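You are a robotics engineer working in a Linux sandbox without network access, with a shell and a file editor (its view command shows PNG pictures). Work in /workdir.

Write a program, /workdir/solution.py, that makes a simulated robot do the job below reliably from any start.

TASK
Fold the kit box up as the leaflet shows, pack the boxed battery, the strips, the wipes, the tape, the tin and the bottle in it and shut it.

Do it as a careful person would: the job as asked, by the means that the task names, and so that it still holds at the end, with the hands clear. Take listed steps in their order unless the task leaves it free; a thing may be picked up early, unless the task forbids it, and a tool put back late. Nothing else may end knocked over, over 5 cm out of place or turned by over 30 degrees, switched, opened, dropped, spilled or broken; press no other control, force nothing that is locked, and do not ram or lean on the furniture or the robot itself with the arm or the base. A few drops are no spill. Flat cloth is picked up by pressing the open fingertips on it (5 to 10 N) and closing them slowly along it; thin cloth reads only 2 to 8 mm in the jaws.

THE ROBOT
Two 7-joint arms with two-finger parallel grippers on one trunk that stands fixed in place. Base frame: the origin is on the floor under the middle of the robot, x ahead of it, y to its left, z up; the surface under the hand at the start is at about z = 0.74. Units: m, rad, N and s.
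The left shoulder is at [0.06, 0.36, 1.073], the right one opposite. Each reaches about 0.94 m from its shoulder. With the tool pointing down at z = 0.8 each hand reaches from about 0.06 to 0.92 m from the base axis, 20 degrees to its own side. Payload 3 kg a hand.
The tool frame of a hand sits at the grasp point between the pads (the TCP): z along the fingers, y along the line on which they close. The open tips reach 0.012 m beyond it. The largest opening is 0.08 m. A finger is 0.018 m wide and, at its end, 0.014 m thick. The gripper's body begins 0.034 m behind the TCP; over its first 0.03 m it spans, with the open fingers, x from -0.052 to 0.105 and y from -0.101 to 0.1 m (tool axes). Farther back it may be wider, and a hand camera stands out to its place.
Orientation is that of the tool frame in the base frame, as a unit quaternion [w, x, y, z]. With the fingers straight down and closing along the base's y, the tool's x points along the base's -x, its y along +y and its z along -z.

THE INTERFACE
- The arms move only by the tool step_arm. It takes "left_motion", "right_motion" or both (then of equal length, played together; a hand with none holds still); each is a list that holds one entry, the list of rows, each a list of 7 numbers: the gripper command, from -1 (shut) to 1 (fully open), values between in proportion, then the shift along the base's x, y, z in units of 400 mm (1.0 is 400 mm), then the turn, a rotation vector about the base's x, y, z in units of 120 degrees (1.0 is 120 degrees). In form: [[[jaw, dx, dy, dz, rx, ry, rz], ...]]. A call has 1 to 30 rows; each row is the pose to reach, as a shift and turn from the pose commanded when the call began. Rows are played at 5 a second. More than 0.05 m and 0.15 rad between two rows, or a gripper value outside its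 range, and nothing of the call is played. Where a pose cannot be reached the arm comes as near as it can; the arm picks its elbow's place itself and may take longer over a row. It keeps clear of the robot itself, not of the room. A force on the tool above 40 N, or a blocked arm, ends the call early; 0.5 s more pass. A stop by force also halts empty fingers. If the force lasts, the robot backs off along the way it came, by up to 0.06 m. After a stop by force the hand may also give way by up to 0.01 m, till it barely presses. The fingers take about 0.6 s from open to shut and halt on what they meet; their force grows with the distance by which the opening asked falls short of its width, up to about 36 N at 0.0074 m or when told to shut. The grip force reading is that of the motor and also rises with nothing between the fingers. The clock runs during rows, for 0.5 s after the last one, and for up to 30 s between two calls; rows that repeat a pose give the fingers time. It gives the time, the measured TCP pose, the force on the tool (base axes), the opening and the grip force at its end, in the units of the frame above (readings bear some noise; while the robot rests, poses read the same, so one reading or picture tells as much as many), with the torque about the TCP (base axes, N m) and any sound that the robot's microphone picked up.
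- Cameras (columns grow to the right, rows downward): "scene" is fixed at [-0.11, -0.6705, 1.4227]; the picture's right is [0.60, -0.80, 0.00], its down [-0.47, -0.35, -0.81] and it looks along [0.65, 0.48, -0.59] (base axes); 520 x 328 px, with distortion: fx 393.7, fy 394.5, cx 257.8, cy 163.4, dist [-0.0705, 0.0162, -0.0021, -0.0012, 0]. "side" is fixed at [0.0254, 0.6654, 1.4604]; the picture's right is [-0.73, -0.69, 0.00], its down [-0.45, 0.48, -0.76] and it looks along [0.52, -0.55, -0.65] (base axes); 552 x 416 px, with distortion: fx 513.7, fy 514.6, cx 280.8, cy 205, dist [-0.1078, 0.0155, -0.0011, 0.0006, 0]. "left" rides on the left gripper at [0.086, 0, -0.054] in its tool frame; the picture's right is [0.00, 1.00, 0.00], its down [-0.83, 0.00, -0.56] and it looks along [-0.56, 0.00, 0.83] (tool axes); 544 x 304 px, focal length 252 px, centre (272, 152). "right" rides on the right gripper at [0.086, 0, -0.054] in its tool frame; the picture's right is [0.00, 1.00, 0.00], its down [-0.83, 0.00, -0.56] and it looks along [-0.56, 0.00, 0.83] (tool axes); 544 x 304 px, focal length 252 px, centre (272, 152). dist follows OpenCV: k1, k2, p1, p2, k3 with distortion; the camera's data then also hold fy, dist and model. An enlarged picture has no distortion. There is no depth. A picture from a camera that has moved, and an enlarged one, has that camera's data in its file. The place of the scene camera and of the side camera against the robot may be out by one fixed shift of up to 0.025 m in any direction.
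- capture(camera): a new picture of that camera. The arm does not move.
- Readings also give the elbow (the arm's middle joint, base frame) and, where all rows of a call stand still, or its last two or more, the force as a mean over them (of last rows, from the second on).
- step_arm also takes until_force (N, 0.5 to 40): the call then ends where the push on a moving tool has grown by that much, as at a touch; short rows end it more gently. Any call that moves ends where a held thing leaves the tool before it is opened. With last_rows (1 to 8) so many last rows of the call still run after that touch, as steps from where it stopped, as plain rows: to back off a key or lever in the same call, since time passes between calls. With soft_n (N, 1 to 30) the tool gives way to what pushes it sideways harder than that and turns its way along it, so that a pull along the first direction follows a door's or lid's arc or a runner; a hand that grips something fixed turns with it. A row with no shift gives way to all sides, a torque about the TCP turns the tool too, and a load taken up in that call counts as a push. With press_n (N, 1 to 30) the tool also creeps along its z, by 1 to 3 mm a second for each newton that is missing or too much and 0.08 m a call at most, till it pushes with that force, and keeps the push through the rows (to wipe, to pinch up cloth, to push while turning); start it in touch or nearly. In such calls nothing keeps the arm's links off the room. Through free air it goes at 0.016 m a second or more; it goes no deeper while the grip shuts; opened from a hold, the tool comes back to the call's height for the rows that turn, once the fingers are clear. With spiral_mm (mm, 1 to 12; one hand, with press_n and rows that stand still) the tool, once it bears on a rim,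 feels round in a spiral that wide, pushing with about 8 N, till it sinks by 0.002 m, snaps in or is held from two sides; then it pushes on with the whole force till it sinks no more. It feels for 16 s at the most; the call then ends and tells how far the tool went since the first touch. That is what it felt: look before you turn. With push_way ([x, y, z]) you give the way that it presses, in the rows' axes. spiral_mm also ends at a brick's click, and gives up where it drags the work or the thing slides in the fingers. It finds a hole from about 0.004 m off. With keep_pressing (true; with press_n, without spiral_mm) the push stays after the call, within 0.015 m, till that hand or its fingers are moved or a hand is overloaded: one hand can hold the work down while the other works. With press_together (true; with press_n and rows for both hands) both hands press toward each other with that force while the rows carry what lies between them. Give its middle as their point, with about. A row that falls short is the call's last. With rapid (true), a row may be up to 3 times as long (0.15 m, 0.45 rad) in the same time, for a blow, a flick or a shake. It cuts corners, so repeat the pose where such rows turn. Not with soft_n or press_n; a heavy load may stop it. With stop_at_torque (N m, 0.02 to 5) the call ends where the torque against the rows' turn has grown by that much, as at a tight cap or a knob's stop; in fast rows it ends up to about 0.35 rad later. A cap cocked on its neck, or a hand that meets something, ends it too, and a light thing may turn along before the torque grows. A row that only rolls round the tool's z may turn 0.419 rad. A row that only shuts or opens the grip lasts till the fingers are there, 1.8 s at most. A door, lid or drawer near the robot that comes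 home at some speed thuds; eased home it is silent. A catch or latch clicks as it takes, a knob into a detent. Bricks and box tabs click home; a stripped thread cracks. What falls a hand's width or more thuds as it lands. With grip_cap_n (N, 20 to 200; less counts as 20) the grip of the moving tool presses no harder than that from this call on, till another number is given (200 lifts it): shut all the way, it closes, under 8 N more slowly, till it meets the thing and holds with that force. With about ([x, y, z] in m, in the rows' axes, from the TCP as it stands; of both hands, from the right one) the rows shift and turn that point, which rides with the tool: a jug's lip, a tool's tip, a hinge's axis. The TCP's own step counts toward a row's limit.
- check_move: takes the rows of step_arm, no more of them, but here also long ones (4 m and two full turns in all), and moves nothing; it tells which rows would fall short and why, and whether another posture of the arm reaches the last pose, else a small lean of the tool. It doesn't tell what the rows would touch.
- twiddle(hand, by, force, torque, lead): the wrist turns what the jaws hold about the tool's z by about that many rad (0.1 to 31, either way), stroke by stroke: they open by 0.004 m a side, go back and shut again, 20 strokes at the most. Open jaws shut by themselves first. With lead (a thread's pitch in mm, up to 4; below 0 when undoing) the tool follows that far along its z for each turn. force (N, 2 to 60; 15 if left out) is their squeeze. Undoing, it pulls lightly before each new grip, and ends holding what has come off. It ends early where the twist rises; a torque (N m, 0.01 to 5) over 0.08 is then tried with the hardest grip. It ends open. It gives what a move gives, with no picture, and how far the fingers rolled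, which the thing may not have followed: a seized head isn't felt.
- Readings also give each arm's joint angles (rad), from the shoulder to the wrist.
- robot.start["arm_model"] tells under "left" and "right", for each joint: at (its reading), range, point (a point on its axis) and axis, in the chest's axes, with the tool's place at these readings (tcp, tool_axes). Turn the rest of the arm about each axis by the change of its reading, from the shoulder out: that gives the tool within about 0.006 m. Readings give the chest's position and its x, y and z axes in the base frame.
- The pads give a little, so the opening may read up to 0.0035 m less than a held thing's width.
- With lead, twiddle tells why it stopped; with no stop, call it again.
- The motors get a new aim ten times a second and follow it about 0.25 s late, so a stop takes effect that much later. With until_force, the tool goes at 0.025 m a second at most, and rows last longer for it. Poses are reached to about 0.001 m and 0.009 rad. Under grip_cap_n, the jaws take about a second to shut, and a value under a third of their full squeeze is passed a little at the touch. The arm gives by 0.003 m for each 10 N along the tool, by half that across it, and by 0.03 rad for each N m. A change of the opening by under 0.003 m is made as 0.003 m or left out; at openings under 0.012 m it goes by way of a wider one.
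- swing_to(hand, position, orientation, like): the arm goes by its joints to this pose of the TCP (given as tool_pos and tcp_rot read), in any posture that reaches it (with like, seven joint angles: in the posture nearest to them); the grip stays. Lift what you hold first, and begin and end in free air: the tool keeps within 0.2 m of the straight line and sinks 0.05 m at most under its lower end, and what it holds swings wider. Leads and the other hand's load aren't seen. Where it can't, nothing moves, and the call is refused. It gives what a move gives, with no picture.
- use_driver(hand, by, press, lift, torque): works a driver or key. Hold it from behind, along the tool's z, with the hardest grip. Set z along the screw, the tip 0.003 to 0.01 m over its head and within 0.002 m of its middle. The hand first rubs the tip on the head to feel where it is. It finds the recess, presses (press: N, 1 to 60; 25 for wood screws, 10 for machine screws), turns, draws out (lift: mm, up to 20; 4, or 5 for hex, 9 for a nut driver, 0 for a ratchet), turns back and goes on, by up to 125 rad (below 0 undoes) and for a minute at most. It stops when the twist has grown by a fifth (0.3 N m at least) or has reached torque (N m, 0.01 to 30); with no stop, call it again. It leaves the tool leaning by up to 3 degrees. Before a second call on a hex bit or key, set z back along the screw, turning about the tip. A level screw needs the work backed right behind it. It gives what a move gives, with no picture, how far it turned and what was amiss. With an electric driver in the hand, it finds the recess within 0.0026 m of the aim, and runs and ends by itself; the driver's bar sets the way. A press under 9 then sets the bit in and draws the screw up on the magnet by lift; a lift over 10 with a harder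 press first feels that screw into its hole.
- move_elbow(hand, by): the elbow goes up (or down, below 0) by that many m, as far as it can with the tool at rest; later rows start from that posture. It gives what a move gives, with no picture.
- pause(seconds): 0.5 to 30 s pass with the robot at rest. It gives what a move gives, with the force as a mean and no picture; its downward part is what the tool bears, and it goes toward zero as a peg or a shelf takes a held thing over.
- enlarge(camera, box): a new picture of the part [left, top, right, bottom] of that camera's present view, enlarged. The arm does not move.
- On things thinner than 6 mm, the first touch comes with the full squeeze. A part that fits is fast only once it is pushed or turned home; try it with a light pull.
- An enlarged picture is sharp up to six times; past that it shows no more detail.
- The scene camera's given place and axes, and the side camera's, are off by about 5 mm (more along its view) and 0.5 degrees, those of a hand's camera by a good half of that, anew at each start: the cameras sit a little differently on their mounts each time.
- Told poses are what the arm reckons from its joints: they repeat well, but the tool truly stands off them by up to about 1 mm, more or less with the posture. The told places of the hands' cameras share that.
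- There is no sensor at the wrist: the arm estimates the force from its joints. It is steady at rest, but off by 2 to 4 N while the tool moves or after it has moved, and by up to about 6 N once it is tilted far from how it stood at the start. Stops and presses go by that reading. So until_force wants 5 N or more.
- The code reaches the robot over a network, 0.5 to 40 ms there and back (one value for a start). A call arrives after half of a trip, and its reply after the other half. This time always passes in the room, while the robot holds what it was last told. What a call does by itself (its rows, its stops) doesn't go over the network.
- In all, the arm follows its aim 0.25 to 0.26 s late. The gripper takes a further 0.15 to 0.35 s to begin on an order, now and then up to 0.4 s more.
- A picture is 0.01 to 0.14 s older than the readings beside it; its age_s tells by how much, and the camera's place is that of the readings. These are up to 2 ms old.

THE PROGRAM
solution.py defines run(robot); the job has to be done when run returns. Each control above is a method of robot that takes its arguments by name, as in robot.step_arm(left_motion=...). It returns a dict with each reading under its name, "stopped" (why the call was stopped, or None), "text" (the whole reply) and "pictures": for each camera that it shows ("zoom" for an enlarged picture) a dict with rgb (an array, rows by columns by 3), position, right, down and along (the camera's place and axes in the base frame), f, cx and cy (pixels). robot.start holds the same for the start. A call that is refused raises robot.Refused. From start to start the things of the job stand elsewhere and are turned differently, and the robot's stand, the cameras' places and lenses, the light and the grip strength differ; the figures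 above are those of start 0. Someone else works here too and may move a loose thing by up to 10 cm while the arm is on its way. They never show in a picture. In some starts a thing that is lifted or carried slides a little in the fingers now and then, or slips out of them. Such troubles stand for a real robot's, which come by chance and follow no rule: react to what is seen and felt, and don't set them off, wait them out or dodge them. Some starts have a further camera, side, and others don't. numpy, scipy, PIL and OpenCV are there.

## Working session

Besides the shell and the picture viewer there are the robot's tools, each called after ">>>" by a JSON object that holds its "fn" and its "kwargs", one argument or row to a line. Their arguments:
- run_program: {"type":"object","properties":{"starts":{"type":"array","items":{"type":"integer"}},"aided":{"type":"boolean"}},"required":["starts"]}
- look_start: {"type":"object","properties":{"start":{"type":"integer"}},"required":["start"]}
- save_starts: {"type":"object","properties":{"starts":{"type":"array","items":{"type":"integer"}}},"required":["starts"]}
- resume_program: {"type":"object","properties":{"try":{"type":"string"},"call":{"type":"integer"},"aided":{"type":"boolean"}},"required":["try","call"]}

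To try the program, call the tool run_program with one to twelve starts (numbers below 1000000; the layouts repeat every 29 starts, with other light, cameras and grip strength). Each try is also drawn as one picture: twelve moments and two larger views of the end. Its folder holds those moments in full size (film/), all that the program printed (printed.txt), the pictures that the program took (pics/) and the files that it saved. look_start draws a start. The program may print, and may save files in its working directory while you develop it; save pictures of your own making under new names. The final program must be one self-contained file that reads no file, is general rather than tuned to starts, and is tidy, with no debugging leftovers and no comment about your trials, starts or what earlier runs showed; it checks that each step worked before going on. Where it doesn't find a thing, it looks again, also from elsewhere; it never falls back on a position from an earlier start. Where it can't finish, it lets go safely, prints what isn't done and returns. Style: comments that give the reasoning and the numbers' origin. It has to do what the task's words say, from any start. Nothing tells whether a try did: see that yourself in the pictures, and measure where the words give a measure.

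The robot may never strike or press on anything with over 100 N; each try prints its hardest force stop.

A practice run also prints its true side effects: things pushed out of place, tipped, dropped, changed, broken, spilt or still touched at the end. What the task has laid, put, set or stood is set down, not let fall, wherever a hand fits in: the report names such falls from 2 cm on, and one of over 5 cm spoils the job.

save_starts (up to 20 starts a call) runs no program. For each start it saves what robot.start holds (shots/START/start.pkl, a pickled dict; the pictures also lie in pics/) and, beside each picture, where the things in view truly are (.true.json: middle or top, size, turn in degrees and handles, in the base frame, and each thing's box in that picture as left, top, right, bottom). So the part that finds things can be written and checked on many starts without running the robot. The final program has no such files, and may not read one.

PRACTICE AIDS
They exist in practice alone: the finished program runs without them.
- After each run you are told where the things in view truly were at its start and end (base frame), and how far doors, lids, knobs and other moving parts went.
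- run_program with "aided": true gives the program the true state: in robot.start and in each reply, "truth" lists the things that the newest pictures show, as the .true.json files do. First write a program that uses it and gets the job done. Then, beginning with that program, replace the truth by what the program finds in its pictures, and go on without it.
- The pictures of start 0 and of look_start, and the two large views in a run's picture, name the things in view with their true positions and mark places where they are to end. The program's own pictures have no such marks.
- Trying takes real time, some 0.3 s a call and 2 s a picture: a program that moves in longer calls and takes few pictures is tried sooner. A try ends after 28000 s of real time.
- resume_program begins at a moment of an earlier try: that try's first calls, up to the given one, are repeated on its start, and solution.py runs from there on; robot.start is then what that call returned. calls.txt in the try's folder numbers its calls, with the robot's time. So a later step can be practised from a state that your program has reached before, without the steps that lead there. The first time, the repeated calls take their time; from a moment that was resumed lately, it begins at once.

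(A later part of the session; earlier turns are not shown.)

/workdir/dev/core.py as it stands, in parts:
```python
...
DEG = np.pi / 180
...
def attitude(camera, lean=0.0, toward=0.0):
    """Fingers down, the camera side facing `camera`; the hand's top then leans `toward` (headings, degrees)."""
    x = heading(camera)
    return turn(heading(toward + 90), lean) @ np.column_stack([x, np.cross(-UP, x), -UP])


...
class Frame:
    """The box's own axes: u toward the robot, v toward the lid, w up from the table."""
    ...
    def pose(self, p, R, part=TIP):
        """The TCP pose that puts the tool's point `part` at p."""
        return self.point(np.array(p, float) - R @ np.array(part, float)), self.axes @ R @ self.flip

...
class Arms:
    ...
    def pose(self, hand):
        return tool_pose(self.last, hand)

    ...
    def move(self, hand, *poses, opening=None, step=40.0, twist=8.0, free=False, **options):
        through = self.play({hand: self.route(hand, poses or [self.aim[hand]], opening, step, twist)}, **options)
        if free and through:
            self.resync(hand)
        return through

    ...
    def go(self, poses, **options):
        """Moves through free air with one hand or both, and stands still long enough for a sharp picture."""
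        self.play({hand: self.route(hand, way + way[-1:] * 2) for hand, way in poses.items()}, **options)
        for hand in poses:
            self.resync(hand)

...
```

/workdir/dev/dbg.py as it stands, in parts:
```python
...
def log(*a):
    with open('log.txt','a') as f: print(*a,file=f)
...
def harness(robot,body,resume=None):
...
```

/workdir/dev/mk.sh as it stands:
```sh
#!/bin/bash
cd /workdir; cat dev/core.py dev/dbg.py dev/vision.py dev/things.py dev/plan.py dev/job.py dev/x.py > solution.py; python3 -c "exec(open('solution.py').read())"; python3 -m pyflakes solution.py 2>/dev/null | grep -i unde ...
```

>>> {"fn": "run_program", "kwargs": {
  "starts": [58,61,62,80],
  "aided": true
}}

```text
start 58: the program ran to its end; ended at 33 s after 26 calls; force stops 0; side effects: kitbox is still touched; picture: runs/052_start58/film.png
truly, at the start (base frame, m): kit box middle [0.446, -0.032, 0.741], turned -158.0 degrees; boxed battery middle [0.569, 0.376, 0.748], turned -137.0 degrees; kit box inside top [0.446, -0.034, 0.743], turned -158.0 degrees; strips middle [0.537, -0.457, 0.748], turned -13.0 degrees; wipes middle [0.529, 0.225, 0.749], turned -56.0 degrees; tape middle [0.355, -0.427, 0.75], turned -60.0 degrees; tin middle [0.647, 0.205, 0.749], turned 153.0 degrees; bottle middle [0.628, -0.455, 0.749], turned -126.0 degrees; kit box lid flap middle [0.569, -0.336, 0.741], turned to 0.0 degrees (shut 90.0, open 0.0); kit box lid middle [0.53, -0.239, 0.741], turned to 0.0 degrees (shut 90.0, open 0.0); kit box right lid wing middle [0.418, -0.288, 0.741], turned to 0.0 degrees (shut 90.0, open 0.0); kit box left lid wing middle [0.643, -0.196, 0.741], turned to 0.0 degrees (shut 90.0, open 0.0); kit box back wall middle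 [0.489, -0.138, 0.741], turned to -0.0 degrees (shut 90.0, open 0.0); kit box left front ear middle [0.524, 0.124, 0.741], turned to -0.0 degrees (shut 90.0, open 0.0); kit box right back ear middle [0.367, -0.187, 0.741], turned to 0.0 degrees (shut 90.0, open 0.0); kit box left side middle [0.568, 0.017, 0.741], turned to 0.0 degrees (shut 90.0, open 0.0)
truly, at the end (base frame, m): kit box middle [0.446, -0.032, 0.741], turned -158.0 degrees; boxed battery middle [0.569, 0.376, 0.748], turned -137.0 degrees; kit box inside top [0.446, -0.034, 0.743], turned -158.0 degrees; strips middle [0.537, -0.457, 0.748], turned -13.0 degrees; wipes middle [0.529, 0.225, 0.749], turned -56.0 degrees; tape middle [0.355, -0.427, 0.75], turned -60.0 degrees; tin middle [0.647, 0.205, 0.749], turned 153.0 degrees; bottle middle [0.628, -0.455, 0.749], turned -126.0 degrees; kit box back wall middle [0.489, -0.138, 0.741], turned to 0.1 degrees (shut 90.0, open 0.0); kit box right side middle [0.324, -0.082, 0.742], turned to 0.0 degrees (shut 90.0, open 0.0); kit box left side middle [0.568, 0.017, 0.741], turned to 0.1 degrees (shut 90.0, open 0.0); kit box left back ear middle [0.61, -0.088, 0.741], turned to 0.1 degrees (shut 90.0, open 0.0); kit box right back ear middle [0.367, -0.187, 0.742], turned to 0.1 degrees (shut 90.0, open 0.0); kit box right front ear middle [0.281, 0.025, 0.742], turned to -0.0 degrees (shut 90.0, open 0.0); kit box front wall middle [0.403, 0.074, 0.742], turned to -0.0 degrees (shut 90.0, open 0.0); kit box lid middle [0.53, -0.239, 0.742], turned to -0.1 degrees (shut 90.0, open 0.0)
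truly, parts that move: kit box lid flap turns from 90 (shut) to 0 (open) degrees: 0 at the start, 0 to 0 on the way, 0 at the end; kit box lid turns from 90 (shut) to 0 (open) degrees: 0 at the start, -0.1 to 0 on the way, -0.1 at the end; kit box right lid wing turns from 90 (shut) to 0 (open) degrees: 0 at the start, 0 to 0 on the way, 0 at the end; kit box left lid wing turns from 90 (shut) to 0 (open) degrees: 0 at the start, 0 to 0 on the way, 0 at the end; kit box back wall turns from 90 (shut) to 0 (open) degrees: -0 at the start, -0 to 0.1 on the way, 0.1 at the end; kit box left front ear turns from 90 (shut) to 0 (open) degrees: -0 at the start, -0 to -0 on the way, -0 at the end; kit box right back ear turns from 90 (shut) to 0 (open) degrees: 0 at the start, 0 to 0.1 on the way, 0.1 at the end; kit box left side turns from 90 (shut) to 0 (open) degrees: 0 at the start, 0 to 0.1 on the way, 0.1 at the end

start 61: the program ran to its end; ended at 248 s after 131 calls; force stops 0; side effects: kitbox inner is still touched; picture: runs/052_start61/film.png
truly, at the start (base frame, m): kit box middle [0.602, 0.13, 0.741], turned 147.0 degrees; boxed battery middle [0.601, 0.416, 0.748], turned -96.0 degrees; kit box inside top [0.601, 0.129, 0.743], turned 147.0 degrees; strips middle [0.735, -0.381, 0.748], turned 11.0 degrees; wipes middle [0.689, 0.503, 0.749], turned -4.0 degrees; tape middle [0.646, -0.268, 0.75], turned 79.0 degrees; tin middle [0.724, 0.371, 0.749], turned 97.0 degrees; bottle middle [0.787, -0.267, 0.749], turned -139.0 degrees; kit box left lid wing middle [0.582, -0.126, 0.741], turned to 0.0 degrees (shut 90.0, open 0.0); kit box lid flap middle [0.425, -0.146, 0.741], turned to 0.0 degrees (shut 90.0, open 0.0);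 kit box lid middle [0.482, -0.058, 0.741], turned to -0.0 degrees (shut 90.0, open 0.0); kit box right front ear middle [0.553, 0.298, 0.741], turned to -0.0 degrees (shut 90.0, open 0.0); kit box left back ear middle [0.651, -0.037, 0.741], turned to 0.0 degrees (shut 90.0, open 0.0); kit box right side middle [0.491, 0.201, 0.741], turned to 0.0 degrees (shut 90.0, open 0.0); kit box back wall middle [0.54, 0.034, 0.741], turned to -0.0 degrees (shut 90.0, open 0.0); kit box front wall middle [0.664, 0.226, 0.741], turned to -0.0 degrees (shut 90.0, open 0.0)
truly, at the end (base frame, m): kit box middle [0.589, 0.119, 0.742], turned -180.0 degrees; boxed battery middle [0.601, 0.416, 0.748], turned -96.0 degrees; kit box inside top [0.589, 0.117, 0.743], turned -180.0 degrees; strips middle [0.735, -0.381, 0.748], turned 11.0 degrees; wipes middle [0.689, 0.503, 0.749], turned -4.0 degrees; tape middle [0.646, -0.268, 0.75], turned 79.0 degrees; tin middle [0.724, 0.371, 0.749], turned 97.0 degrees; bottle middle [0.787, -0.267, 0.749], turned -139.0 degrees; kit box inner wall middle [0.589, 0.289, 0.741], turned to 0.6 degrees (shut 90.0, open 0.0); kit box wall top middle [0.589, 0.261, 0.741], turned to 0.4 degrees (shut 90.0, open 0.0); kit box front wall middle [0.589, 0.233, 0.742], turned to -1.3 degrees (shut 90.0, open 0.0); kit box left back ear middle [0.701, 0.005, 0.766], turned to -0.9 degrees (shut 90.0, open 0.0); kit box left front ear middle [0.671, 0.206, 0.772], turned to 87.8 degrees (shut 90.0, open 0.0); kit box right front ear middle [0.507, 0.204, 0.772], turned to 89.6 degrees (shut 90.0, open 0.0); kit box left lid wing middle [0.711, -0.107, 0.742], turned to 0.2 degrees (shut 90.0, open 0.0); kit box left side middle [0.7, 0.119, 0.767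], turned to 79.9 degrees (shut 90.0, open 0.0)
truly, parts that move: kit box left lid wing turns from 90 (shut) to 0 (open) degrees: 0 at the start, 0 to 0.2 on the way, 0.2 at the end; kit box lid flap turns from 90 (shut) to 0 (open) degrees: 0 at the start, 0 to 0.1 on the way, 0.1 at the end; kit box lid turns from 90 (shut) to 0 (open) degrees: -0 at the start, -0.2 to 1.1 on the way, 0.1 at the end; kit box right front ear turns from 90 (shut) to 0 (open) degrees: -0 at the start, -5.9 to 152.8 on the way, 89.6 at the end; kit box left back ear turns from 90 (shut) to 0 (open) degrees: 0 at the start, -1 to 0.3 on the way, -0.9 at the end; kit box right side turns from 90 (shut) to 0 (open) degrees: 0 at the start, 0 to 137.4 on the way, 80.6 at the end; kit box back wall turns from 90 (shut) to 0 (open) degrees: -0 at the start, -1.4 to 0.4 on the way, 0.3 at the end; kit box front wall turns from 90 (shut) to 0 (open) degrees: -0 at the start, -1.5 to 0.3 on the way, -1.3 at the end

start 62: the program ran to its end; ended at 165 s after 96 calls; force stops 0; side effects: none; picture: runs/052_start62/film.png
truly, at the start (base frame, m): kit box middle [0.655, 0.051, 0.741], turned 31.0 degrees; boxed battery middle [0.612, 0.437, 0.748], turned -43.0 degrees; kit box inside top [0.654, 0.052, 0.743], turned 31.0 degrees; strips middle [0.799, -0.278, 0.748], turned -91.0 degrees; wipes middle [0.73, 0.357, 0.749], turned -114.0 degrees; tape middle [0.611, -0.301, 0.75], turned 176.0 degrees; tin middle [0.819, 0.348, 0.749], turned -170.0 degrees; bottle middle [0.569, -0.4, 0.749], turned 76.0 degrees; kit box left front ear middle [0.603, -0.116, 0.741], turned to -0.0 degrees (shut 90.0, open 0.0); kit box inner wall middle [0.744, -0.095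, 0.741], turned to -0.0 degrees (shut 90.0, open 0.0); kit box wall top middle [0.729, -0.071, 0.741], turned to -0.0 degrees (shut 90.0, open 0.0); kit box front wall middle [0.715, -0.047, 0.741], turned to -0.0 degrees (shut 90.0, open 0.0); kit box left side middle [0.543, -0.018, 0.741], turned to 0.0 degrees (shut 90.0, open 0.0); kit box right front ear middle [0.827, 0.021, 0.741], turned to -0.0 degrees (shut 90.0, open 0.0); kit box left back ear middle [0.483, 0.079, 0.741], turned to 0.0 degrees (shut 90.0, open 0.0); kit box back wall middle [0.595, 0.148, 0.741], turned to -0.0 degrees (shut 90.0, open 0.0)
truly, at the end (base frame, m): kit box middle [0.603, -0.111, 0.741], turned 0.0 degrees; boxed battery middle [0.612, 0.437, 0.748], turned -43.0 degrees; kit box inside top [0.603, -0.109, 0.743], turned 0.0 degrees; strips middle [0.799, -0.278, 0.748], turned -91.0 degrees; wipes middle [0.73, 0.357, 0.749], turned -114.0 degrees; tape middle [0.657, -0.351, 0.75], turned 176.0 degrees; tin middle [0.819, 0.348, 0.749], turned -170.0 degrees; bottle middle [0.569, -0.4, 0.749], turned 76.0 degrees; kit box left front ear middle [0.492, -0.225, 0.766], turned to -0.7 degrees (shut 90.0, open 0.0); kit box left lid wing middle [0.483, 0.117, 0.742], turned to -0.0 degrees (shut 90.0, open 0.0); kit box left back ear middle [0.493, 0.004, 0.766], turned to -0.7 degrees (shut 90.0, open 0.0); kit box left side middle [0.493, -0.11, 0.766], turned to 80.6 degrees (shut 90.0, open 0.0); kit box lid middle [0.605, 0.113, 0.742], turned to -0.2 degrees (shut 90.0, open 0.0); kit box front wall middle [0.602, -0.225, 0.742], turned to 0.1 degrees (shut 90.0, open 0.0); kit box wall top middle [0.602, -0.253, 0.742], turned to 0.0 degrees (shut 90.0, open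 0.0); kit box inner wall middle [0.602, -0.281, 0.742], turned to -0.0 degrees (shut 90.0, open 0.0)
truly, parts that move: kit box left front ear turns from 90 (shut) to 0 (open) degrees: -0 at the start, -7.2 to -0 on the way, -0.7 at the end; kit box inner wall turns from 90 (shut) to 0 (open) degrees: -0 at the start, -0 to -0 on the way, -0 at the end; kit box wall top turns from 90 (shut) to 0 (open) degrees: -0 at the start, -0 to -0 on the way, 0 at the end; kit box front wall turns from 90 (shut) to 0 (open) degrees: -0 at the start, -0 to 0.2 on the way, 0.1 at the end; kit box left side turns from 90 (shut) to 0 (open) degrees: 0 at the start, 0 to 138 on the way, 80.6 at the end; kit box right front ear turns from 90 (shut) to 0 (open) degrees: -0 at the start, -0 to 0.2 on the way, 0.2 at the end; kit box left back ear turns from 90 (shut) to 0 (open) degrees: 0 at the start, -0.8 to 0.1 on the way, -0.7 at the end; kit box back wall turns from 90 (shut) to 0 (open) degrees: -0 at the start, -0.2 to 0.3 on the way, 0.3 at the end

start 80: the program ran to its end; ended at 284 s after 152 calls; force stops 0; side effects: none; picture: runs/052_start80/film.png
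truly, at the start (base frame, m): kit box middle [0.55, 0.13, 0.741], turned 142.0 degrees; boxed battery middle [0.643, 0.358, 0.748], turned -24.0 degrees; kit box inside top [0.549, 0.129, 0.743], turned 142.0 degrees; strips middle [0.551, -0.254, 0.748], turned -170.0 degrees; wipes middle [0.849, 0.234, 0.749], turned 141.0 degrees; tape middle [0.504, -0.382, 0.75], turned -46.0 degrees; tin middle [0.811, 0.398, 0.749], turned 88.0 degrees; bottle middle [0.473, -0.239, 0.749], turned -91.0 degrees; kit box left lid wing middle [0.506, -0.123, 0.741], turned to 0.0 degrees (shut 90.0, open 0.0); kit box right front ear middle [0.516, 0.302, 0.741], turned to 0.0 degrees (shut 90.0, open 0.0); kit box left back ear middle [0.584, -0.04, 0.741], turned to 0.0 degrees (shut 90.0, open 0.0); kit box right side middle [0.446, 0.211, 0.741], turned to 0.0 degrees (shut 90.0, open 0.0); kit box front wall middle [0.62, 0.221, 0.741], turned to -0.0 degrees (shut 90.0, open 0.0); kit box lid flap middle [0.348, -0.128, 0.741], turned to 0.0 degrees (shut 90.0, open 0.0); kit box wall top middle [0.637, 0.243, 0.741], turned to -0.0 degrees (shut 90.0, open 0.0); kit box lid middle [0.413, -0.046, 0.741], turned to 0.0 degrees (shut 90.0, open 0.0)
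truly, at the end (base frame, m): kit box middle [0.524, 0.134, 0.742], turned 174.0 degrees; boxed battery middle [0.643, 0.358, 0.748], turned -24.0 degrees; kit box inside top [0.524, 0.133, 0.743], turned 174.0 degrees; strips middle [0.551, -0.254, 0.748], turned -170.0 degrees; wipes middle [0.849, 0.234, 0.749], turned 141.0 degrees; tape middle [0.504, -0.382, 0.75], turned -46.0 degrees; tin middle [0.811, 0.398, 0.749], turned 88.0 degrees; bottle middle [0.441, -0.286, 0.749], turned -179.0 degrees; kit box right front ear middle [0.451, 0.228, 0.771], turned to 88.4 degrees (shut 90.0, open 0.0); kit box right side middle [0.414, 0.145, 0.766], turned to 80.9 degrees (shut 90.0, open 0.0); kit box right lid wing middle [0.381, -0.079, 0.742], turned to 0.2 degrees (shut 90.0, open 0.0); kit box right back ear middle [0.433, 0.056, 0.771], turned to 87.9 degrees (shut 90.0, open 0.0); kit box front wall middle [0.535, 0.248, 0.742], turned to -0.1 degrees (shut 90.0, open 0.0); kit box lid middle [0.502, -0.088, 0.741], turned to -0.0 degrees (shut 90.0, open 0.0); kit box wall top middle [0.538, 0.276, 0.742], turned to -0.1 degrees (shut 90.0, open 0.0); kit box inner wall middle [0.541, 0.304, 0.741], turned to 0.2 degrees (shut 90.0, open 0.0)
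truly, parts that move: kit box left lid wing turns from 90 (shut) to 0 (open) degrees: 0 at the start, 0 to 0.1 on the way, 0.1 at the end; kit box right front ear turns from 90 (shut) to 0 (open) degrees: 0 at the start, -6.9 to 149.9 on the way, 88.4 at the end; kit box left back ear turns from 90 (shut) to 0 (open) degrees: 0 at the start, -1 to 151 on the way, 88.8 at the end; kit box right side turns from 90 (shut) to 0 (open) degrees: 0 at the start, 0 to 137.9 on the way, 80.9 at the end; kit box front wall turns from 90 (shut) to 0 (open) degrees: -0 at the start, -1.6 to 0.2 on the way, -0.1 at the end; kit box lid flap turns from 90 (shut) to 0 (open) degrees: 0 at the start, 0 to 0.1 on the way, 0.1 at the end; kit box wall top turns from 90 (shut) to 0 (open) degrees: -0 at the start, -0.2 to 0.6 on the way, -0.1 at the end; kit box lid turns from 90 (shut) to 0 (open) degrees: 0 at the start, -0.2 to 0.3 on the way, -0 at the end
```

```bash
cd /workdir && cat > dev/lg.sh <<'E'
#!/bin/bash
# lg.sh RUN START [from-pattern]
f=$(ls -d /workdir/runs/$1_start$2*|head -1)/log.txt
grep -v '^ *[~^]*$' $f | grep -v '^  File\|^    \|^Traceback' | { if [ -n "$3" ]; then sed -n "/$3/,\$p"; else cat; fi; } | grep -v '^survey\|^ *[0-9-].*])' | cut -c1-190
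grep -A1 '^  File' $f | tail -5 | grep '^  File' | sed 's/.*line //' | tr '\n' ' '; echo
E
chmod +x dev/lg.sh; for s in 58 61 62 80; do echo "=== $s"; dev/lg.sh 052 $s; done
```

```text
=== 58
edge [280.  -0.] leaflet [ 683. -101.  740.] clutter 236 {'battery': [569.0, 373.0], 'strips': [534.0, -457.0], 'wipes': [529.0, 226.0], 'tape': [355.0, -429.0], 'tin': [646.0, 205.0], 'bott
==== near side #14 t=19
#17 inspect share 1.00 +-0.3 moved [-0.5, 0.4],-0.0 err [0.4, 1.7],-0.2 
plan [446. -34.] 202 [] 208.7
#20 check share 0.99 +-0.4 moved [-0.3, -0.1],0.2 err [0.1, 1.6],-0.0
#25 check share 1.00 +-0.5 moved [0.3, 0.4],-0.1 err [0.4, 2.0],-0.1
   #26 left hand out of reach, approached as far as the arm can: row 4 (row 4: the arm would meet the other arm; short by 0.02 m and 0.0 rad)
<run_path>.Upset: out of reach
201, in go 184, in play 
=== 61
edge [430.  -0.] leaflet [870.  19. 740.] clutter 344 {'battery': [598.0, 416.0], 'strips': [735.0, -380.0], 'wipes': [685.0, 503.0], 'tape': [648.0, -266.0], 'tin': [720.0, 370.0], 'bottle'
==== near side #14 t=20
#17 inspect share 1.00 +-0.3 moved [-1.3, -1.1],0.0 err [-0.4, -0.5],0.2 
plan [603. 130.] 148 [] 321.6
#20 check share 0.82 +-0.5 moved [0.4, -0.0],-0.0 err [-0.0, -0.5],0.1
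#25 check share 1.00 +-0.6 moved [0.6, 0.4],-0.1 err [0.6, -0.1],0.1
#30 down 3.3: t=39 l(170.0,39.8,1.2) F(1,-1,1) op0.0 
#32 preload: t=42 l(163.2,39.5,0.7) F(20,-3,7) op0.0 r(-41.6,48.7,3.4) F(2,8,28) op0.0 off(-2,-1,-0d,tilt0) 
#33 lifted: t=48 l(153.5,39.0,27.5) F(19,-1,8) op0.0 off(-4,-1,-0d,tilt0) Rs=32
#36 60: t=56 l(142.5,-70.3,32.7) F(4,-2,-3) op0.0 off(-4,-1,-0d,tilt0) Rs=52
#37 folded: t=58 l(83.1,-70.3,27.3) F(8,1,4) op0.0 off(-4,-1,-0d,tilt0) RFe=-3 Rs=136
#42 inspect share 0.99 +-0.3 moved [-4.2, -1.4],-0.0 err [0.3, -0.2],0.2 
==== far side #42 t=69
plan [588. 120.] 180 [] 2.7
#45 check share 0.85 +-0.5 moved [-0.4, -0.8],0.2 err [-0.1, -1.0],0.6
#47 pinched: t=78 r(109.3,50.1,21.9) F(-1,-1,-0) op2.7 Rs=84 RFe=-1
#48 slid: t=83 r(109.5,50.0,22.5) F(-1,-0,-2) op2.7 
#52 inspect share 0.99 +-0.4 moved [0.6, -0.6],0.3 err [-0.4, -0.6],0.3 
plan [587. 121.] 180 [] -1.2
#55 check share 0.87 +-0.5 moved [-1.6, -0.3],0.0 err [-2.1, -0.9],0.3
#60 check share 0.96 +-0.5 moved [1.0, -0.7],-0.1 err [-1.0, -1.6],0.2
#65 down 3.2: t=106 l(-170.4,39.7,-0.0) F(4,-0,6) op0.0 Rs=80
#67 preload: t=109 l(-164.4,39.2,0.7) F(-20,4,-0) op0.0 r(38.8,49.4,3.3) F(10,8,30) op0.0 
#68 lifted: t=114 l(-155.0,38.2,30.3) F(-17,1,6) op0.0 Ls=35
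#71 60: t=122 l(-146.5,-70.3,33.1) F(-5,0,-1) op0.0 Ls=52
#72 folded: t=124 l(-86.8,-70.1,28.5) F(-6,0,3) op0.0 LFe=-2 Ls=136
#77 inspect share 0.99 +-0.4 moved [0.7, -0.4],0.5 err [-0.4, -0.9],0.5 
==== near front ear #77 t=136
plan [588. 120.] 180 [] 2.7
#80 check share 0.81 +-0.5 moved [0.1, -0.5],0.0 err [-0.3, -1.5],0.5
#82 pinched: t=145 r(108.1,49.8,22.5) F(-1,1,-1) op2.7 Rs=84
#83 slid: t=147 r(108.6,50.3,22.8) F(-0,1,-1) op2.7 
#87 inspect share 0.99 +-0.4 moved [-0.3, 1.0],0.3 err [-0.3, -0.0],0.3 
plan [588. 119.] 180 [] -1.3
#90 check share 0.73 +-0.4 moved [-0.3, 1.2],0.3 err [-0.7, 1.2],0.6
#95 check share 0.96 +-0.9 moved [1.5, -3.0],-0.4 err [0.8, -1.7],0.1
#97 pinched: t=166 l(108.2,-123.6,33.3) F(-2,0,0) op2.5 off(-1,2,-0d,tilt0) 
#103 ear released: t=185 l(74.0,-85.1,83.6) F(-0,-1,-0) op30.5 off(-1,2,-0d,tilt0) RFe=90 Rs=80
==== far front ear #103 t=185
plan [587. 121.] 180 [] -1.3
#105 check share 0.80 +-0.8 moved [-1.2, 2.8],0.1 err [-0.3, 1.1],0.2
#107 pinched: t=193 l(-108.6,-123.7,32.9) F(-0,-2,-0) op2.5 LFe=0 Ls=86
#113 ear released: t=211 l(-74.0,-84.8,84.3) F(-0,0,-0) op29.5 LFe=88 Ls=80
==== near back ear #113 t=211
plan [588. 118.] 180 [] -1.3
#116 check share 0.87 +-0.5 moved [-1.7, -1.7],0.1 err [-1.0, -0.6],0.1
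#121 check share 0.90 +-1.2 moved [-0.6, 1.9],-0.2 err [-1.6, 1.2],-0.1
#123 pinched: t=226 r(109.8,124.4,32.7) F(-0,0,-1) op2.2 off(2,-1,-0d,tilt0) 
#129 ear released: t=245 r(73.9,85.6,83.9) F(-1,-0,-0) op29.5 off(2,-1,-0d,tilt0) RBe=88
==== far back ear #129 t=245
plan [591. 118.] 180 [] -1.3
#131 check share 0.53 +-1.8 moved [1.3, -0.4],0.3 err [-0.3, 0.9],0.4
<run_path>.Upset: the box has moved
1103, in fold_ear 949, in check 
=== 62
edge [480.  -0.] leaflet [912. 187. 740.] clutter 171 {'battery': [612.0, 436.0], 'strips': [803.0, -277.0], 'wipes': [733.0, 355.0], 'tape': [610.0, -301.0], 'tin': [817.0, 347.0], 'bottle'
==== near side #15 t=23
#18 inspect share 1.00 +-0.3 moved [-0.6, 0.5],0.0 err [-0.8, -0.2],0.3 
plan [656.  51.] 32 [] 329.5
#21 check share 1.00 +-0.3 moved [0.1, 0.2],0.0 err [-0.7, -0.1],0.3
#26 check share 1.00 +-0.6 moved [0.1, 0.2],0.2 err [-0.6, 0.1],0.3
#31 down 4.1: t=43 r(170.6,39.4,1.1) F(0,-2,-1) op0.0 
#33 preload: t=46 r(164.3,39.0,1.4) F(20,-2,5) op0.0 l(-41.8,48.9,4.0) F(1,5,29) op0.0 
#34 lifted: t=51 r(155.5,39.0,27.5) F(19,-5,6) op0.0 off(-2,-1,-1d,tilt0) Ls=30
#37 60: t=59 r(147.4,-69.8,31.3) F(7,-2,-2) op0.0 off(-3,-1,0d,tilt0) Ls=48
#38 folded: t=62 r(85.8,-69.5,26.5) F(8,-3,5) op0.0 off(-3,-1,0d,tilt0) LFe=-5 Ls=137
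#43 inspect share 0.98 +-0.3 moved [-2.8, -1.4],-0.1 err [-0.9, 0.3],0.2 
==== far side #43 t=73
plan [ 604. -108.] 0 ['tape'] 11.8
aside tape [ 660.         -350.56906839  750.        ] 0 0.6994857356113383
grasp tape [ 610. -301.  750.] 0 cost 0.0 right 180 66 True
  seen tape [(0.96, [2.1, 0.8, 0.0], 0)] ([226.0, -275.0, 10.0], 0)
#49 gripped: t=84 r(224.0,-275.2,7.2) F(2,-2,1) op43.4 LFe=-1 Ls=81
in hand tape [(0.71, [-1.2, -0.3, 0.0], 0)]
#55 set: t=91 r(211.2,-341.9,7.6) F(1,-2,-0) op43.4 
#61 inspect share 0.97 +-0.3 moved [0.2, -0.2],-0.0 err [-0.7, 0.1],0.2 
plan [ 604. -108.] 0 [] 6.8
#64 check share 0.81 +-0.5 moved [0.2, 1.0],-0.2 err [-0.5, 1.1],-0.1
#66 pinched: t=106 l(108.6,51.1,21.5) F(-2,-1,2) op2.6 Ls=84
#67 slid: t=110 l(108.8,51.0,22.3) F(-3,0,2) op2.6 
#71 inspect share 0.98 +-0.4 moved [-0.7, -0.7],0.3 err [-0.7, 0.3],0.3 
plan [ 605. -109.] 0 [] 2.8
#74 check share 0.89 +-0.5 moved [-0.6, -0.5],0.0 err [-1.2, -0.3],0.2
#79 check share 0.92 +-0.6 moved [-0.3, -0.7],0.0 err [-1.6, -1.0],0.3
#84 down 4.4: t=134 r(-171.0,39.8,2.0) F(-0,-1,1) op0.0 off(2,1,-0d,tilt0) Ls=81
#86 preload: t=138 r(-163.5,38.7,5.6) F(-19,0,0) op0.0 l(39.7,50.4,3.6) F(9,4,31) op0.0 off(2,0,-0d,tilt0) Rs=4
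#87 lifted: t=143 r(-150.3,38.2,36.4) F(-17,-3,9) op0.0 off(3,0,-0d,tilt0) Rs=42
#90 60: t=151 r(-150.8,-71.3,34.7) F(-8,-2,2) op0.0 off(3,-1,-0d,tilt0) Rs=38
#91 folded: t=154 r(-78.5,-70.1,24.2) F(-1,-4,2) op0.0 off(3,-1,-0d,tilt0) Rs=15
#96 inspect share 0.98 +-0.4 moved [1.6, -0.5],-0.6 err [-0.9, 0.5],-0.1 far side=16
<run_path>.Upset: the far side stands at 16 degrees
1086, in fold_side 1078, in expect 
=== 80
edge [380.  -0.] leaflet [791. -66. 740.] clutter 382 {'battery': [643.0, 360.0], 'strips': [553.0, -256.0], 'wipes': [849.0, 234.0], 'tape': [508.0, -381.0], 'tin': [807.0, 397.0], 'bottle'
==== near side #14 t=19
#17 inspect share 1.00 +-0.4 moved [-0.2, -0.6],-0.0 err [0.7, -1.1],0.1 near side=2/0
plan [550. 131.] 142 [] 222.7
#20 check share 0.62 +-0.5 moved [-0.1, 0.9],0.7 err [0.6, -0.3],0.8
#25 check share 1.00 +-0.5 moved [1.6, 1.0],-0.8 err [2.2, 0.7],-0.0
#30 down 3.2: t=39 l(170.4,39.5,1.0) F(1,0,0) op0.0 off(-2,-2,-0d,tilt0) 
#32 preload: t=42 l(162.8,39.3,0.2) F(19,-3,6) op0.0 r(-42.9,48.3,3.7) F(1,9,29) op0.0 off(-2,-1,-0d,tilt0) 
#33 lifted: t=48 l(152.9,39.4,27.1) F(19,-2,7) op0.0 off(-5,-3,-0d,tilt0) Rs=31
#36 60: t=55 l(143.6,-70.3,31.7) F(6,-1,1) op0.0 off(-5,-3,-0d,tilt0) Rs=50
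#37 folded: t=58 l(83.0,-70.1,26.3) F(7,1,5) op0.0 off(-5,-3,-0d,tilt0) RFe=-4 Rs=137
#42 inspect share 0.98 +-0.4 moved [-4.4, -3.2],0.1 err [0.2, -0.7],0.0 
==== far side #42 t=69
plan [524. 132.] 174 ['bottle'] 9.6
aside bottle [ 440.        -285.7805804  749.       ] 0 0.6715813045518759
grasp bottle [ 473. -235.  749.] 268 cost 2.8 right -92 40 True
  seen bottle [(0.94, [-0.4, -0.5, 0.0], -1)] ([-163.0, 341.0, 9.0], 0)
#49 gripped: t=82 r(-163.2,341.5,7.5) F(1,-1,1) op29.4 RFe=-1
in hand bottle []
#56 set: t=92 r(-166.1,399.1,7.4) F(1,-1,3) op29.4 
#62 inspect share 0.98 +-0.4 moved [0.0, -0.1],0.1 err [0.2, -0.7],0.1 
plan [524. 132.] 174 [] 4.6
#65 check share 0.75 +-0.6 moved [-0.0, 1.3],0.2 err [0.1, 0.6],0.3
#67 pinched: t=106 r(108.6,50.0,22.1) F(1,-1,2) op2.6 Rs=84
#68 slid: t=110 r(108.9,49.9,23.0) F(-1,-3,-0) op2.6 
#72 inspect share 0.98 +-0.4 moved [-0.7, -1.5],-0.1 err [-0.8, -0.5],0.1 
plan [525. 133.] 174 [] 0.6
#75 check share 0.75 +-0.6 moved [0.4, -1.8],0.0 err [-0.4, -2.3],0.1
#80 check share 0.96 +-0.6 moved [0.2, 2.8],-0.2 err [-0.2, 0.5],-0.0
#85 down 3.0: t=133 l(-169.9,39.9,0.1) F(2,0,7) op0.0 Rs=80
#87 preload: t=136 l(-165.2,39.3,0.4) F(-19,1,1) op0.0 r(38.5,46.5,3.6) F(7,7,31) op0.0 
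#88 lifted: t=141 l(-155.5,38.6,29.7) F(-18,1,6) op0.0 Ls=35
#91 60: t=149 l(-145.2,-71.1,32.6) F(-4,-1,-1) op0.0 Ls=54
#92 folded: t=151 l(-87.0,-71.2,27.7) F(-7,1,4) op0.0 LFe=-2 Ls=136
#97 inspect share 0.97 +-0.4 moved [0.6, -2.7],0.5 err [0.3, -1.2],0.2 far side=79
==== near front ear #97 t=163
plan [524. 135.] 174 [] 0.7
#100 check share 0.94 +-0.4 moved [-0.8, 0.9],0.2 err [-0.5, -0.4],0.4
#105 check share 1.00 +-1.0 moved [1.6, -0.2],-0.3 err [1.1, -0.5],0.2
#107 pinched: t=177 l(108.5,-122.8,32.2) F(-1,3,4) op2.3 Rs=84
#113 ear released: t=195 l(75.2,-85.7,83.6) F(-1,-0,-0) op29.4 RFe=88 Rs=81
==== far front ear #113 t=195
plan [523. 135.] 174 [] 0.8
#115 check share 0.76 +-0.8 moved [0.9, 1.2],-0.1 err [1.9, 0.6],0.1
#117 pinched: t=203 l(-109.0,-123.6,33.3) F(-3,2,1) op2.6 off(-2,-1,-0d,tilt0) LFe=1 Ls=87
#123 ear released: t=221 l(-73.7,-84.9,84.3) F(-0,-0,-1) op29.4 off(-2,-2,-0d,tilt0) LFe=87 Ls=80
==== near back ear #123 t=221
plan [522. 134.] 174 [] 0.8
#126 check share 0.88 +-0.5 moved [-2.4, -0.9],0.4 err [-1.4, -0.4],0.6
#131 check share 0.89 +-0.9 moved [-0.5, 0.2],-0.1 err [-0.9, -0.0],0.2
#133 pinched: t=236 r(109.7,124.3,32.5) F(1,2,0) op2.6 
#139 ear released: t=254 r(74.4,86.5,83.9) F(-0,-1,-0) op29.7 RBe=88
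==== far back ear #139 t=254
plan [525. 134.] 175 [] 0.5
#141 check share 0.73 +-1.0 moved [2.3, 0.0],0.3 err [1.4, 0.0],0.5
#143 pinched: t=261 r(-109.0,124.8,33.2) F(-1,2,3) op2.6 
#149 ear released: t=280 r(-74.3,85.4,83.0) F(-3,-1,2) op29.7 LBe=89
#152 inspect share 0.98 +-0.4 moved [-0.7, -1.0],-0.2 err [0.7, -1.0],0.6 
```

```bash
cd /workdir
cat > dev/x.py <<'E'
def probe(j,hand,poses):
    p0,R0=j.arms.aim[hand]
    rows=[[-1,*((p-p0)/400),*(Rotation.from_matrix(R@R0.T).as_rotvec()/(120*DEG))] for p,R in poses]
    r=j.robot._r.check_move(**{hand+'_motion':[[[float(a) for a in x] for x in rows]]})
    return r['text']
def body(j):
    a=j.arms; first=True
    a.go({'left':[(np.array([450.,400,950]),attitude(180),0)],'right':[(np.array([450.,-200,950]),attitude(180),0)]})
    for s,yaws in ((1,(145,165,180,195,215)),(-1,(165,180,195))):
      for x in (400,500,600):
        for y in (-130,-40,50,130):
            out=[]
            for yaw in yaws:
                b=Frame(x,y,yaw)
                try: a.move('right',b.pose([-40*s,50,45],attitude(0,12,90)),step=45,free=True)
                except Upset as e: out.append('H'); continue
                vs=np.arange(-120,141,10)
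                t=probe(j,'left',[b.pose([170*s,v,45],attitude(0)) for v in vs])
                if first or (x,y,yaw)==(400,-130,215): log(t[:700]); first=False
                m=re.search(r'rows? (\d+)[^;]*',t)
                out.append(f"{vs[int(m.group(1))-1]}{'a' if 'other arm' in t else 'b' if 'body' in t else 'r'}" if m else 'ok')
            log(s,x,y,out)
def run(robot): harness(robot,body)
E
dev/mk.sh
```

```text
23:03:54
```

>>> {"fn": "run_program", "kwargs": {
  "starts": [62]
}}

```text
start 62: the program ran to its end; ended at 126 s after 193 calls; force stops 0; side effects: none; picture: runs/053_start62/film.png
truly, at the start (base frame, m): kit box middle [0.655, 0.051, 0.741], turned 31.0 degrees; boxed battery middle [0.612, 0.437, 0.748], turned -43.0 degrees; kit box inside top [0.654, 0.052, 0.743], turned 31.0 degrees; strips middle [0.799, -0.278, 0.748], turned -91.0 degrees; wipes middle [0.73, 0.357, 0.749], turned -114.0 degrees; tape middle [0.611, -0.301, 0.75], turned 176.0 degrees; tin middle [0.819, 0.348, 0.749], turned -170.0 degrees; bottle middle [0.569, -0.4, 0.749], turned 76.0 degrees; kit box left front ear middle [0.603, -0.116, 0.741], turned to -0.0 degrees (shut 90.0, open 0.0); kit box inner wall middle [0.744, -0.095, 0.741], turned to -0.0 degrees (shut 90.0, open 0.0); kit box wall top middle [0.729, -0.071, 0.741], turned to -0.0 degrees (shut 90.0, open 0.0); kit box front wall middle [0.715, -0.047, 0.741], turned to -0.0 degrees (shut 90.0, open 0.0); kit box left side middle [0.543, -0.018, 0.741], turned to 0.0 degrees (shut 90.0, open 0.0); kit box right front ear middle [0.827, 0.021, 0.741], turned to -0.0 degrees (shut 90.0, open 0.0); kit box left back ear middle [0.483, 0.079, 0.741], turned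 to 0.0 degrees (shut 90.0, open 0.0); kit box back wall middle [0.595, 0.148, 0.741], turned to -0.0 degrees (shut 90.0, open 0.0)
truly, at the end (base frame, m): kit box middle [0.655, 0.051, 0.741], turned 31.0 degrees; boxed battery middle [0.612, 0.437, 0.748], turned -43.0 degrees; kit box inside top [0.654, 0.052, 0.743], turned 31.0 degrees; strips middle [0.799, -0.278, 0.748], turned -91.0 degrees; wipes middle [0.73, 0.357, 0.749], turned -114.0 degrees; tape middle [0.611, -0.301, 0.75], turned 176.0 degrees; tin middle [0.819, 0.348, 0.749], turned -170.0 degrees; bottle middle [0.569, -0.4, 0.749], turned 76.0 degrees; kit box back wall middle [0.595, 0.148, 0.741], turned to -0.0 degrees (shut 90.0, open 0.0); kit box left back ear middle [0.483, 0.079, 0.741], turned to 0.0 degrees (shut 90.0, open 0.0); kit box left side middle [0.543, -0.018, 0.741], turned to 0.0 degrees (shut 90.0, open 0.0); kit box lid middle [0.538, 0.241, 0.741], turned to -0.0 degrees (shut 90.0, open 0.0); kit box left lid wing middle [0.433, 0.18, 0.741], turned to 0.0 degrees (shut 90.0, open 0.0); kit box front wall middle [0.715, -0.047, 0.741], turned to -0.0 degrees (shut 90.0, open 0.0); kit box left front ear middle [0.603, -0.116, 0.741], turned to -0.0 degrees (shut 90.0, open 0.0); kit box right back ear middle [0.708, 0.216, 0.741], turned to 0.0 degrees (shut 90.0, open 0.0)
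truly, parts that move: kit box left front ear turns from 90 (shut) to 0 (open) degrees: -0 at the start, -0 to -0 on the way, -0 at the end; kit box inner wall turns from 90 (shut) to 0 (open) degrees: -0 at the start, -0 to -0 on the way, -0 at the end; kit box wall top turns from 90 (shut) to 0 (open) degrees: -0 at the start, -0 to -0 on the way, -0 at the end; kit box front wall turns from 90 (shut) to 0 (open) degrees: -0 at the start, -0 to -0 on the way, -0 at the end; kit box left side turns from 90 (shut) to 0 (open) degrees: 0 at the start, 0 to 0 on the way, 0 at the end; kit box right front ear turns from 90 (shut) to 0 (open) degrees: -0 at the start, -0 to -0 on the way, -0 at the end; kit box left back ear turns from 90 (shut) to 0 (open) degrees: 0 at the start, 0 to 0 on the way, 0 at the end; kit box back wall turns from 90 (shut) to 0 (open) degrees: -0 at the start, -0 to -0 on the way, -0 at the end
```

```bash
cd /workdir && cut -c1-700 runs/053_start62/log.txt | head -60; cat dev/t1.py | head -40; cat dev/data.py
```

```text
every row is in reach
every row is in reach
1 400 -130 ['ok', 'ok', 'ok', 'ok', 'ok']
1 400 -40 ['50a', 'ok', 'ok', 'ok', 'ok']
1 400 50 ['100a', '50a', 'ok', 'ok', 'ok']
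1 400 130 ['-40a', '-120r', '-120r', '-120r', 'ok']
1 500 -130 ['40a', 'ok', 'ok', 'ok', 'ok']
1 500 -40 ['60a', 'ok', 'ok', 'ok', 'ok']
1 500 50 ['100a', '50a', '50a', 'ok', 'ok']
1 500 130 ['ok', '70a', '40a', '30a', '20a']
1 600 -130 ['50a', 'ok', 'ok', 'ok', '100r']
1 600 -40 ['60a', '30a', '30a', 'ok', 'ok']
1 600 50 ['90a', '50a', '30a', '10a', '-20a']
1 600 130 ['ok', '70a', '40a', '10a', '-30a']
-1 400 -130 ['90a', '130a', 'ok']
-1 400 -40 ['100a', 'ok', 'ok']
-1 400 50 ['110a', 'ok', 'ok']
-1 400 130 ['ok', 'ok', 'ok']
-1 500 -130 ['10r', '40r', '70r']
-1 500 -40 ['50a', '100a', '140r']
-1 500 50 ['60a', '100a', 'ok']
-1 500 130 ['90a', 'ok', 'ok']
-1 600 -130 ['-120r', '-100r', '-30r']
-1 600 -40 ['-110r', '-10r', '30r']
-1 600 50 ['30a', '60a', '70a']
-1 600 130 ['30a', '60a', '90a']
import sys,time
for f in ('core','dbg','vision','things'): exec(open(f'/workdir/dev/{f}.py').read())
def draw(view,place,folds,k=2):
    im=cv2.resize(np.uint8(np.clip(view.rgb*110,0,255)),None,fx=k,fy=k,interpolation=cv2.INTER_CUBIC)
    fr=cv2.resize(view.free.astype('u1'),None,fx=k,fy=k)==0; im[fr]=im[fr]*[.7,.7,1]
    m=outline_matches(view,place,folds,4); r=misses(view,m,unfold(place,folds))
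    for e,n,d in zip(m['edge'],m['normal'],r):
        p=(e+n*d+.5)*k-.5; cv2.circle(im,tuple(np.int32(p*8)),10,(0,255,0) if abs(d)<1 else (255,0,0),-1,cv2.LINE_AA,3)
    return im
def load(s):
    v=pickle.load(open(f'/workdir/runs/049_start{s}/views.pkl','rb')); out=[]
    for i,x in enumerate(v):
        for h in('left','right'):
            if h in x['pictures']:
                c=x['pictures'][h]
                if i==0: rd=x
                else:
                    rd={}
                    for hh,xx in (('left',v[1+(i-1)//2*2]),('right',v[2+(i-1)//2*2])):
                        cc=xx['pictures'][hh]; A=np.column_stack([cc[k] for k in('right','down','along')]); Q=A@np.array([[0,-.8267,-.5626],[1,0,0],[0,-.5626,.8267]]).T
                        q=Rotation.from_matrix(Q).as_quat(); rd[hh+'_tcp_rot']=[q[3],*q[:3]]; rd[hh+'_tool_pos']=cc['position']-Q@[.086,0,-.0535]; rd[hh+'_opening']=0
                out.append(View(c,h,np.zeros(6),robot_parts(rd)))
    return v,out
if __name__=='__main__':
  RES={}
  for s in (29,30,31,32,33,51):
    t0=time.time(); v,views=load(s); T=true_frame(v[0]); t1=time.time()
    p=search_box(views[2:4],Frame(500,0,0),{},range(0,360,6)); t2=time.time()
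    f0=fit_box(views[2:4],p,{},{}); t3=time.time()
    mounts={'left':np.zeros(6),'right':np.zeros(6)}
    f=fit_box(views,f0.place,{},{},mounts,(8,4,3,3)); t4=time.time()
    e=lambda P:np.round([*(P.origin-T.origin)[:2],(P.yaw-T.yaw+180)%360-180],1)
    print(s,e(p),e(f0.place),e(f.place),'%.2f %.2f'%(f.share,f.unsure),{h:np.round(m,1) for h,m in mounts.items()},np.round([t1-t0,t2-t1,t3-t2,t4-t3],2))
    for w in views:
        m=outline_matches(w,f.place,{},3); r=misses(w,m,unfold(f.place,{}))
        g=w.ground(m['edge'],743); L=(g-f.place.origin)@f.place.axes
        for n,l,q,d in zip(m['names'],m['local'],L,r):
            rim,way=RIMS[n]; i=np.argmin(abs(rim[:,:2]-l[:2]).sum(1)); o=np.cross(way[i],[0,0,1])
            RES.setdefault((n,tuple(np.round(o[:2],2))),[]).append(((q-l)[:2]@o[:2],d))
    if s==33: Image.fromarray(np.vstack([np.hstack([draw(w,f.place,{},1.5) for w in views[i:i+2]]) for i in (2,4,6)])).save('/workdir/tmp/t.png')
exec(open('/workdir/dev/t1.py').read().split("if __name__")[0])
import json,glob
def all_views():
    out=[]
    for s in (29,30,31,32,33,51):
        v,views=load(s); T={x['name']:x for r in v for x in things(r)}
        p=search_box(views[2:4],Frame(500,0,0),{},range(0,360,6)); f=fit_box(views[2:4],p,{},{}); m={'left':np.zeros(6),'right':np.zeros(6)}; f=fit_box(views,f.place,{},{},m,(8,4,3,3))
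        out.append((s,views,T,f.place))
    for s in range(29):
        d=pickle.load(open(f'/workdir/shots/{s}/start.pkl','rb')); T={}
        for f in glob.glob(f'/workdir/shots/{s}/pics/*.true.json'):
            j=json.load(open(f)); j=j['things'] if isinstance(j,dict) else j
            T.update({x['name']:x for x in j})
        b=T['kit box']
        out.append((s,[View(d['pictures'][h],h,np.zeros(6),robot_parts(d)) for h in('left','right')],T,Frame(b['centre'][0]*1000,b['centre'][1]*1000,b['yaw'])))
    return out
NAMES={'battery':'boxed battery','strips':'strips','wipes':'wipes','tape':'tape','tin':'tin','bottle':'bottle'}
```

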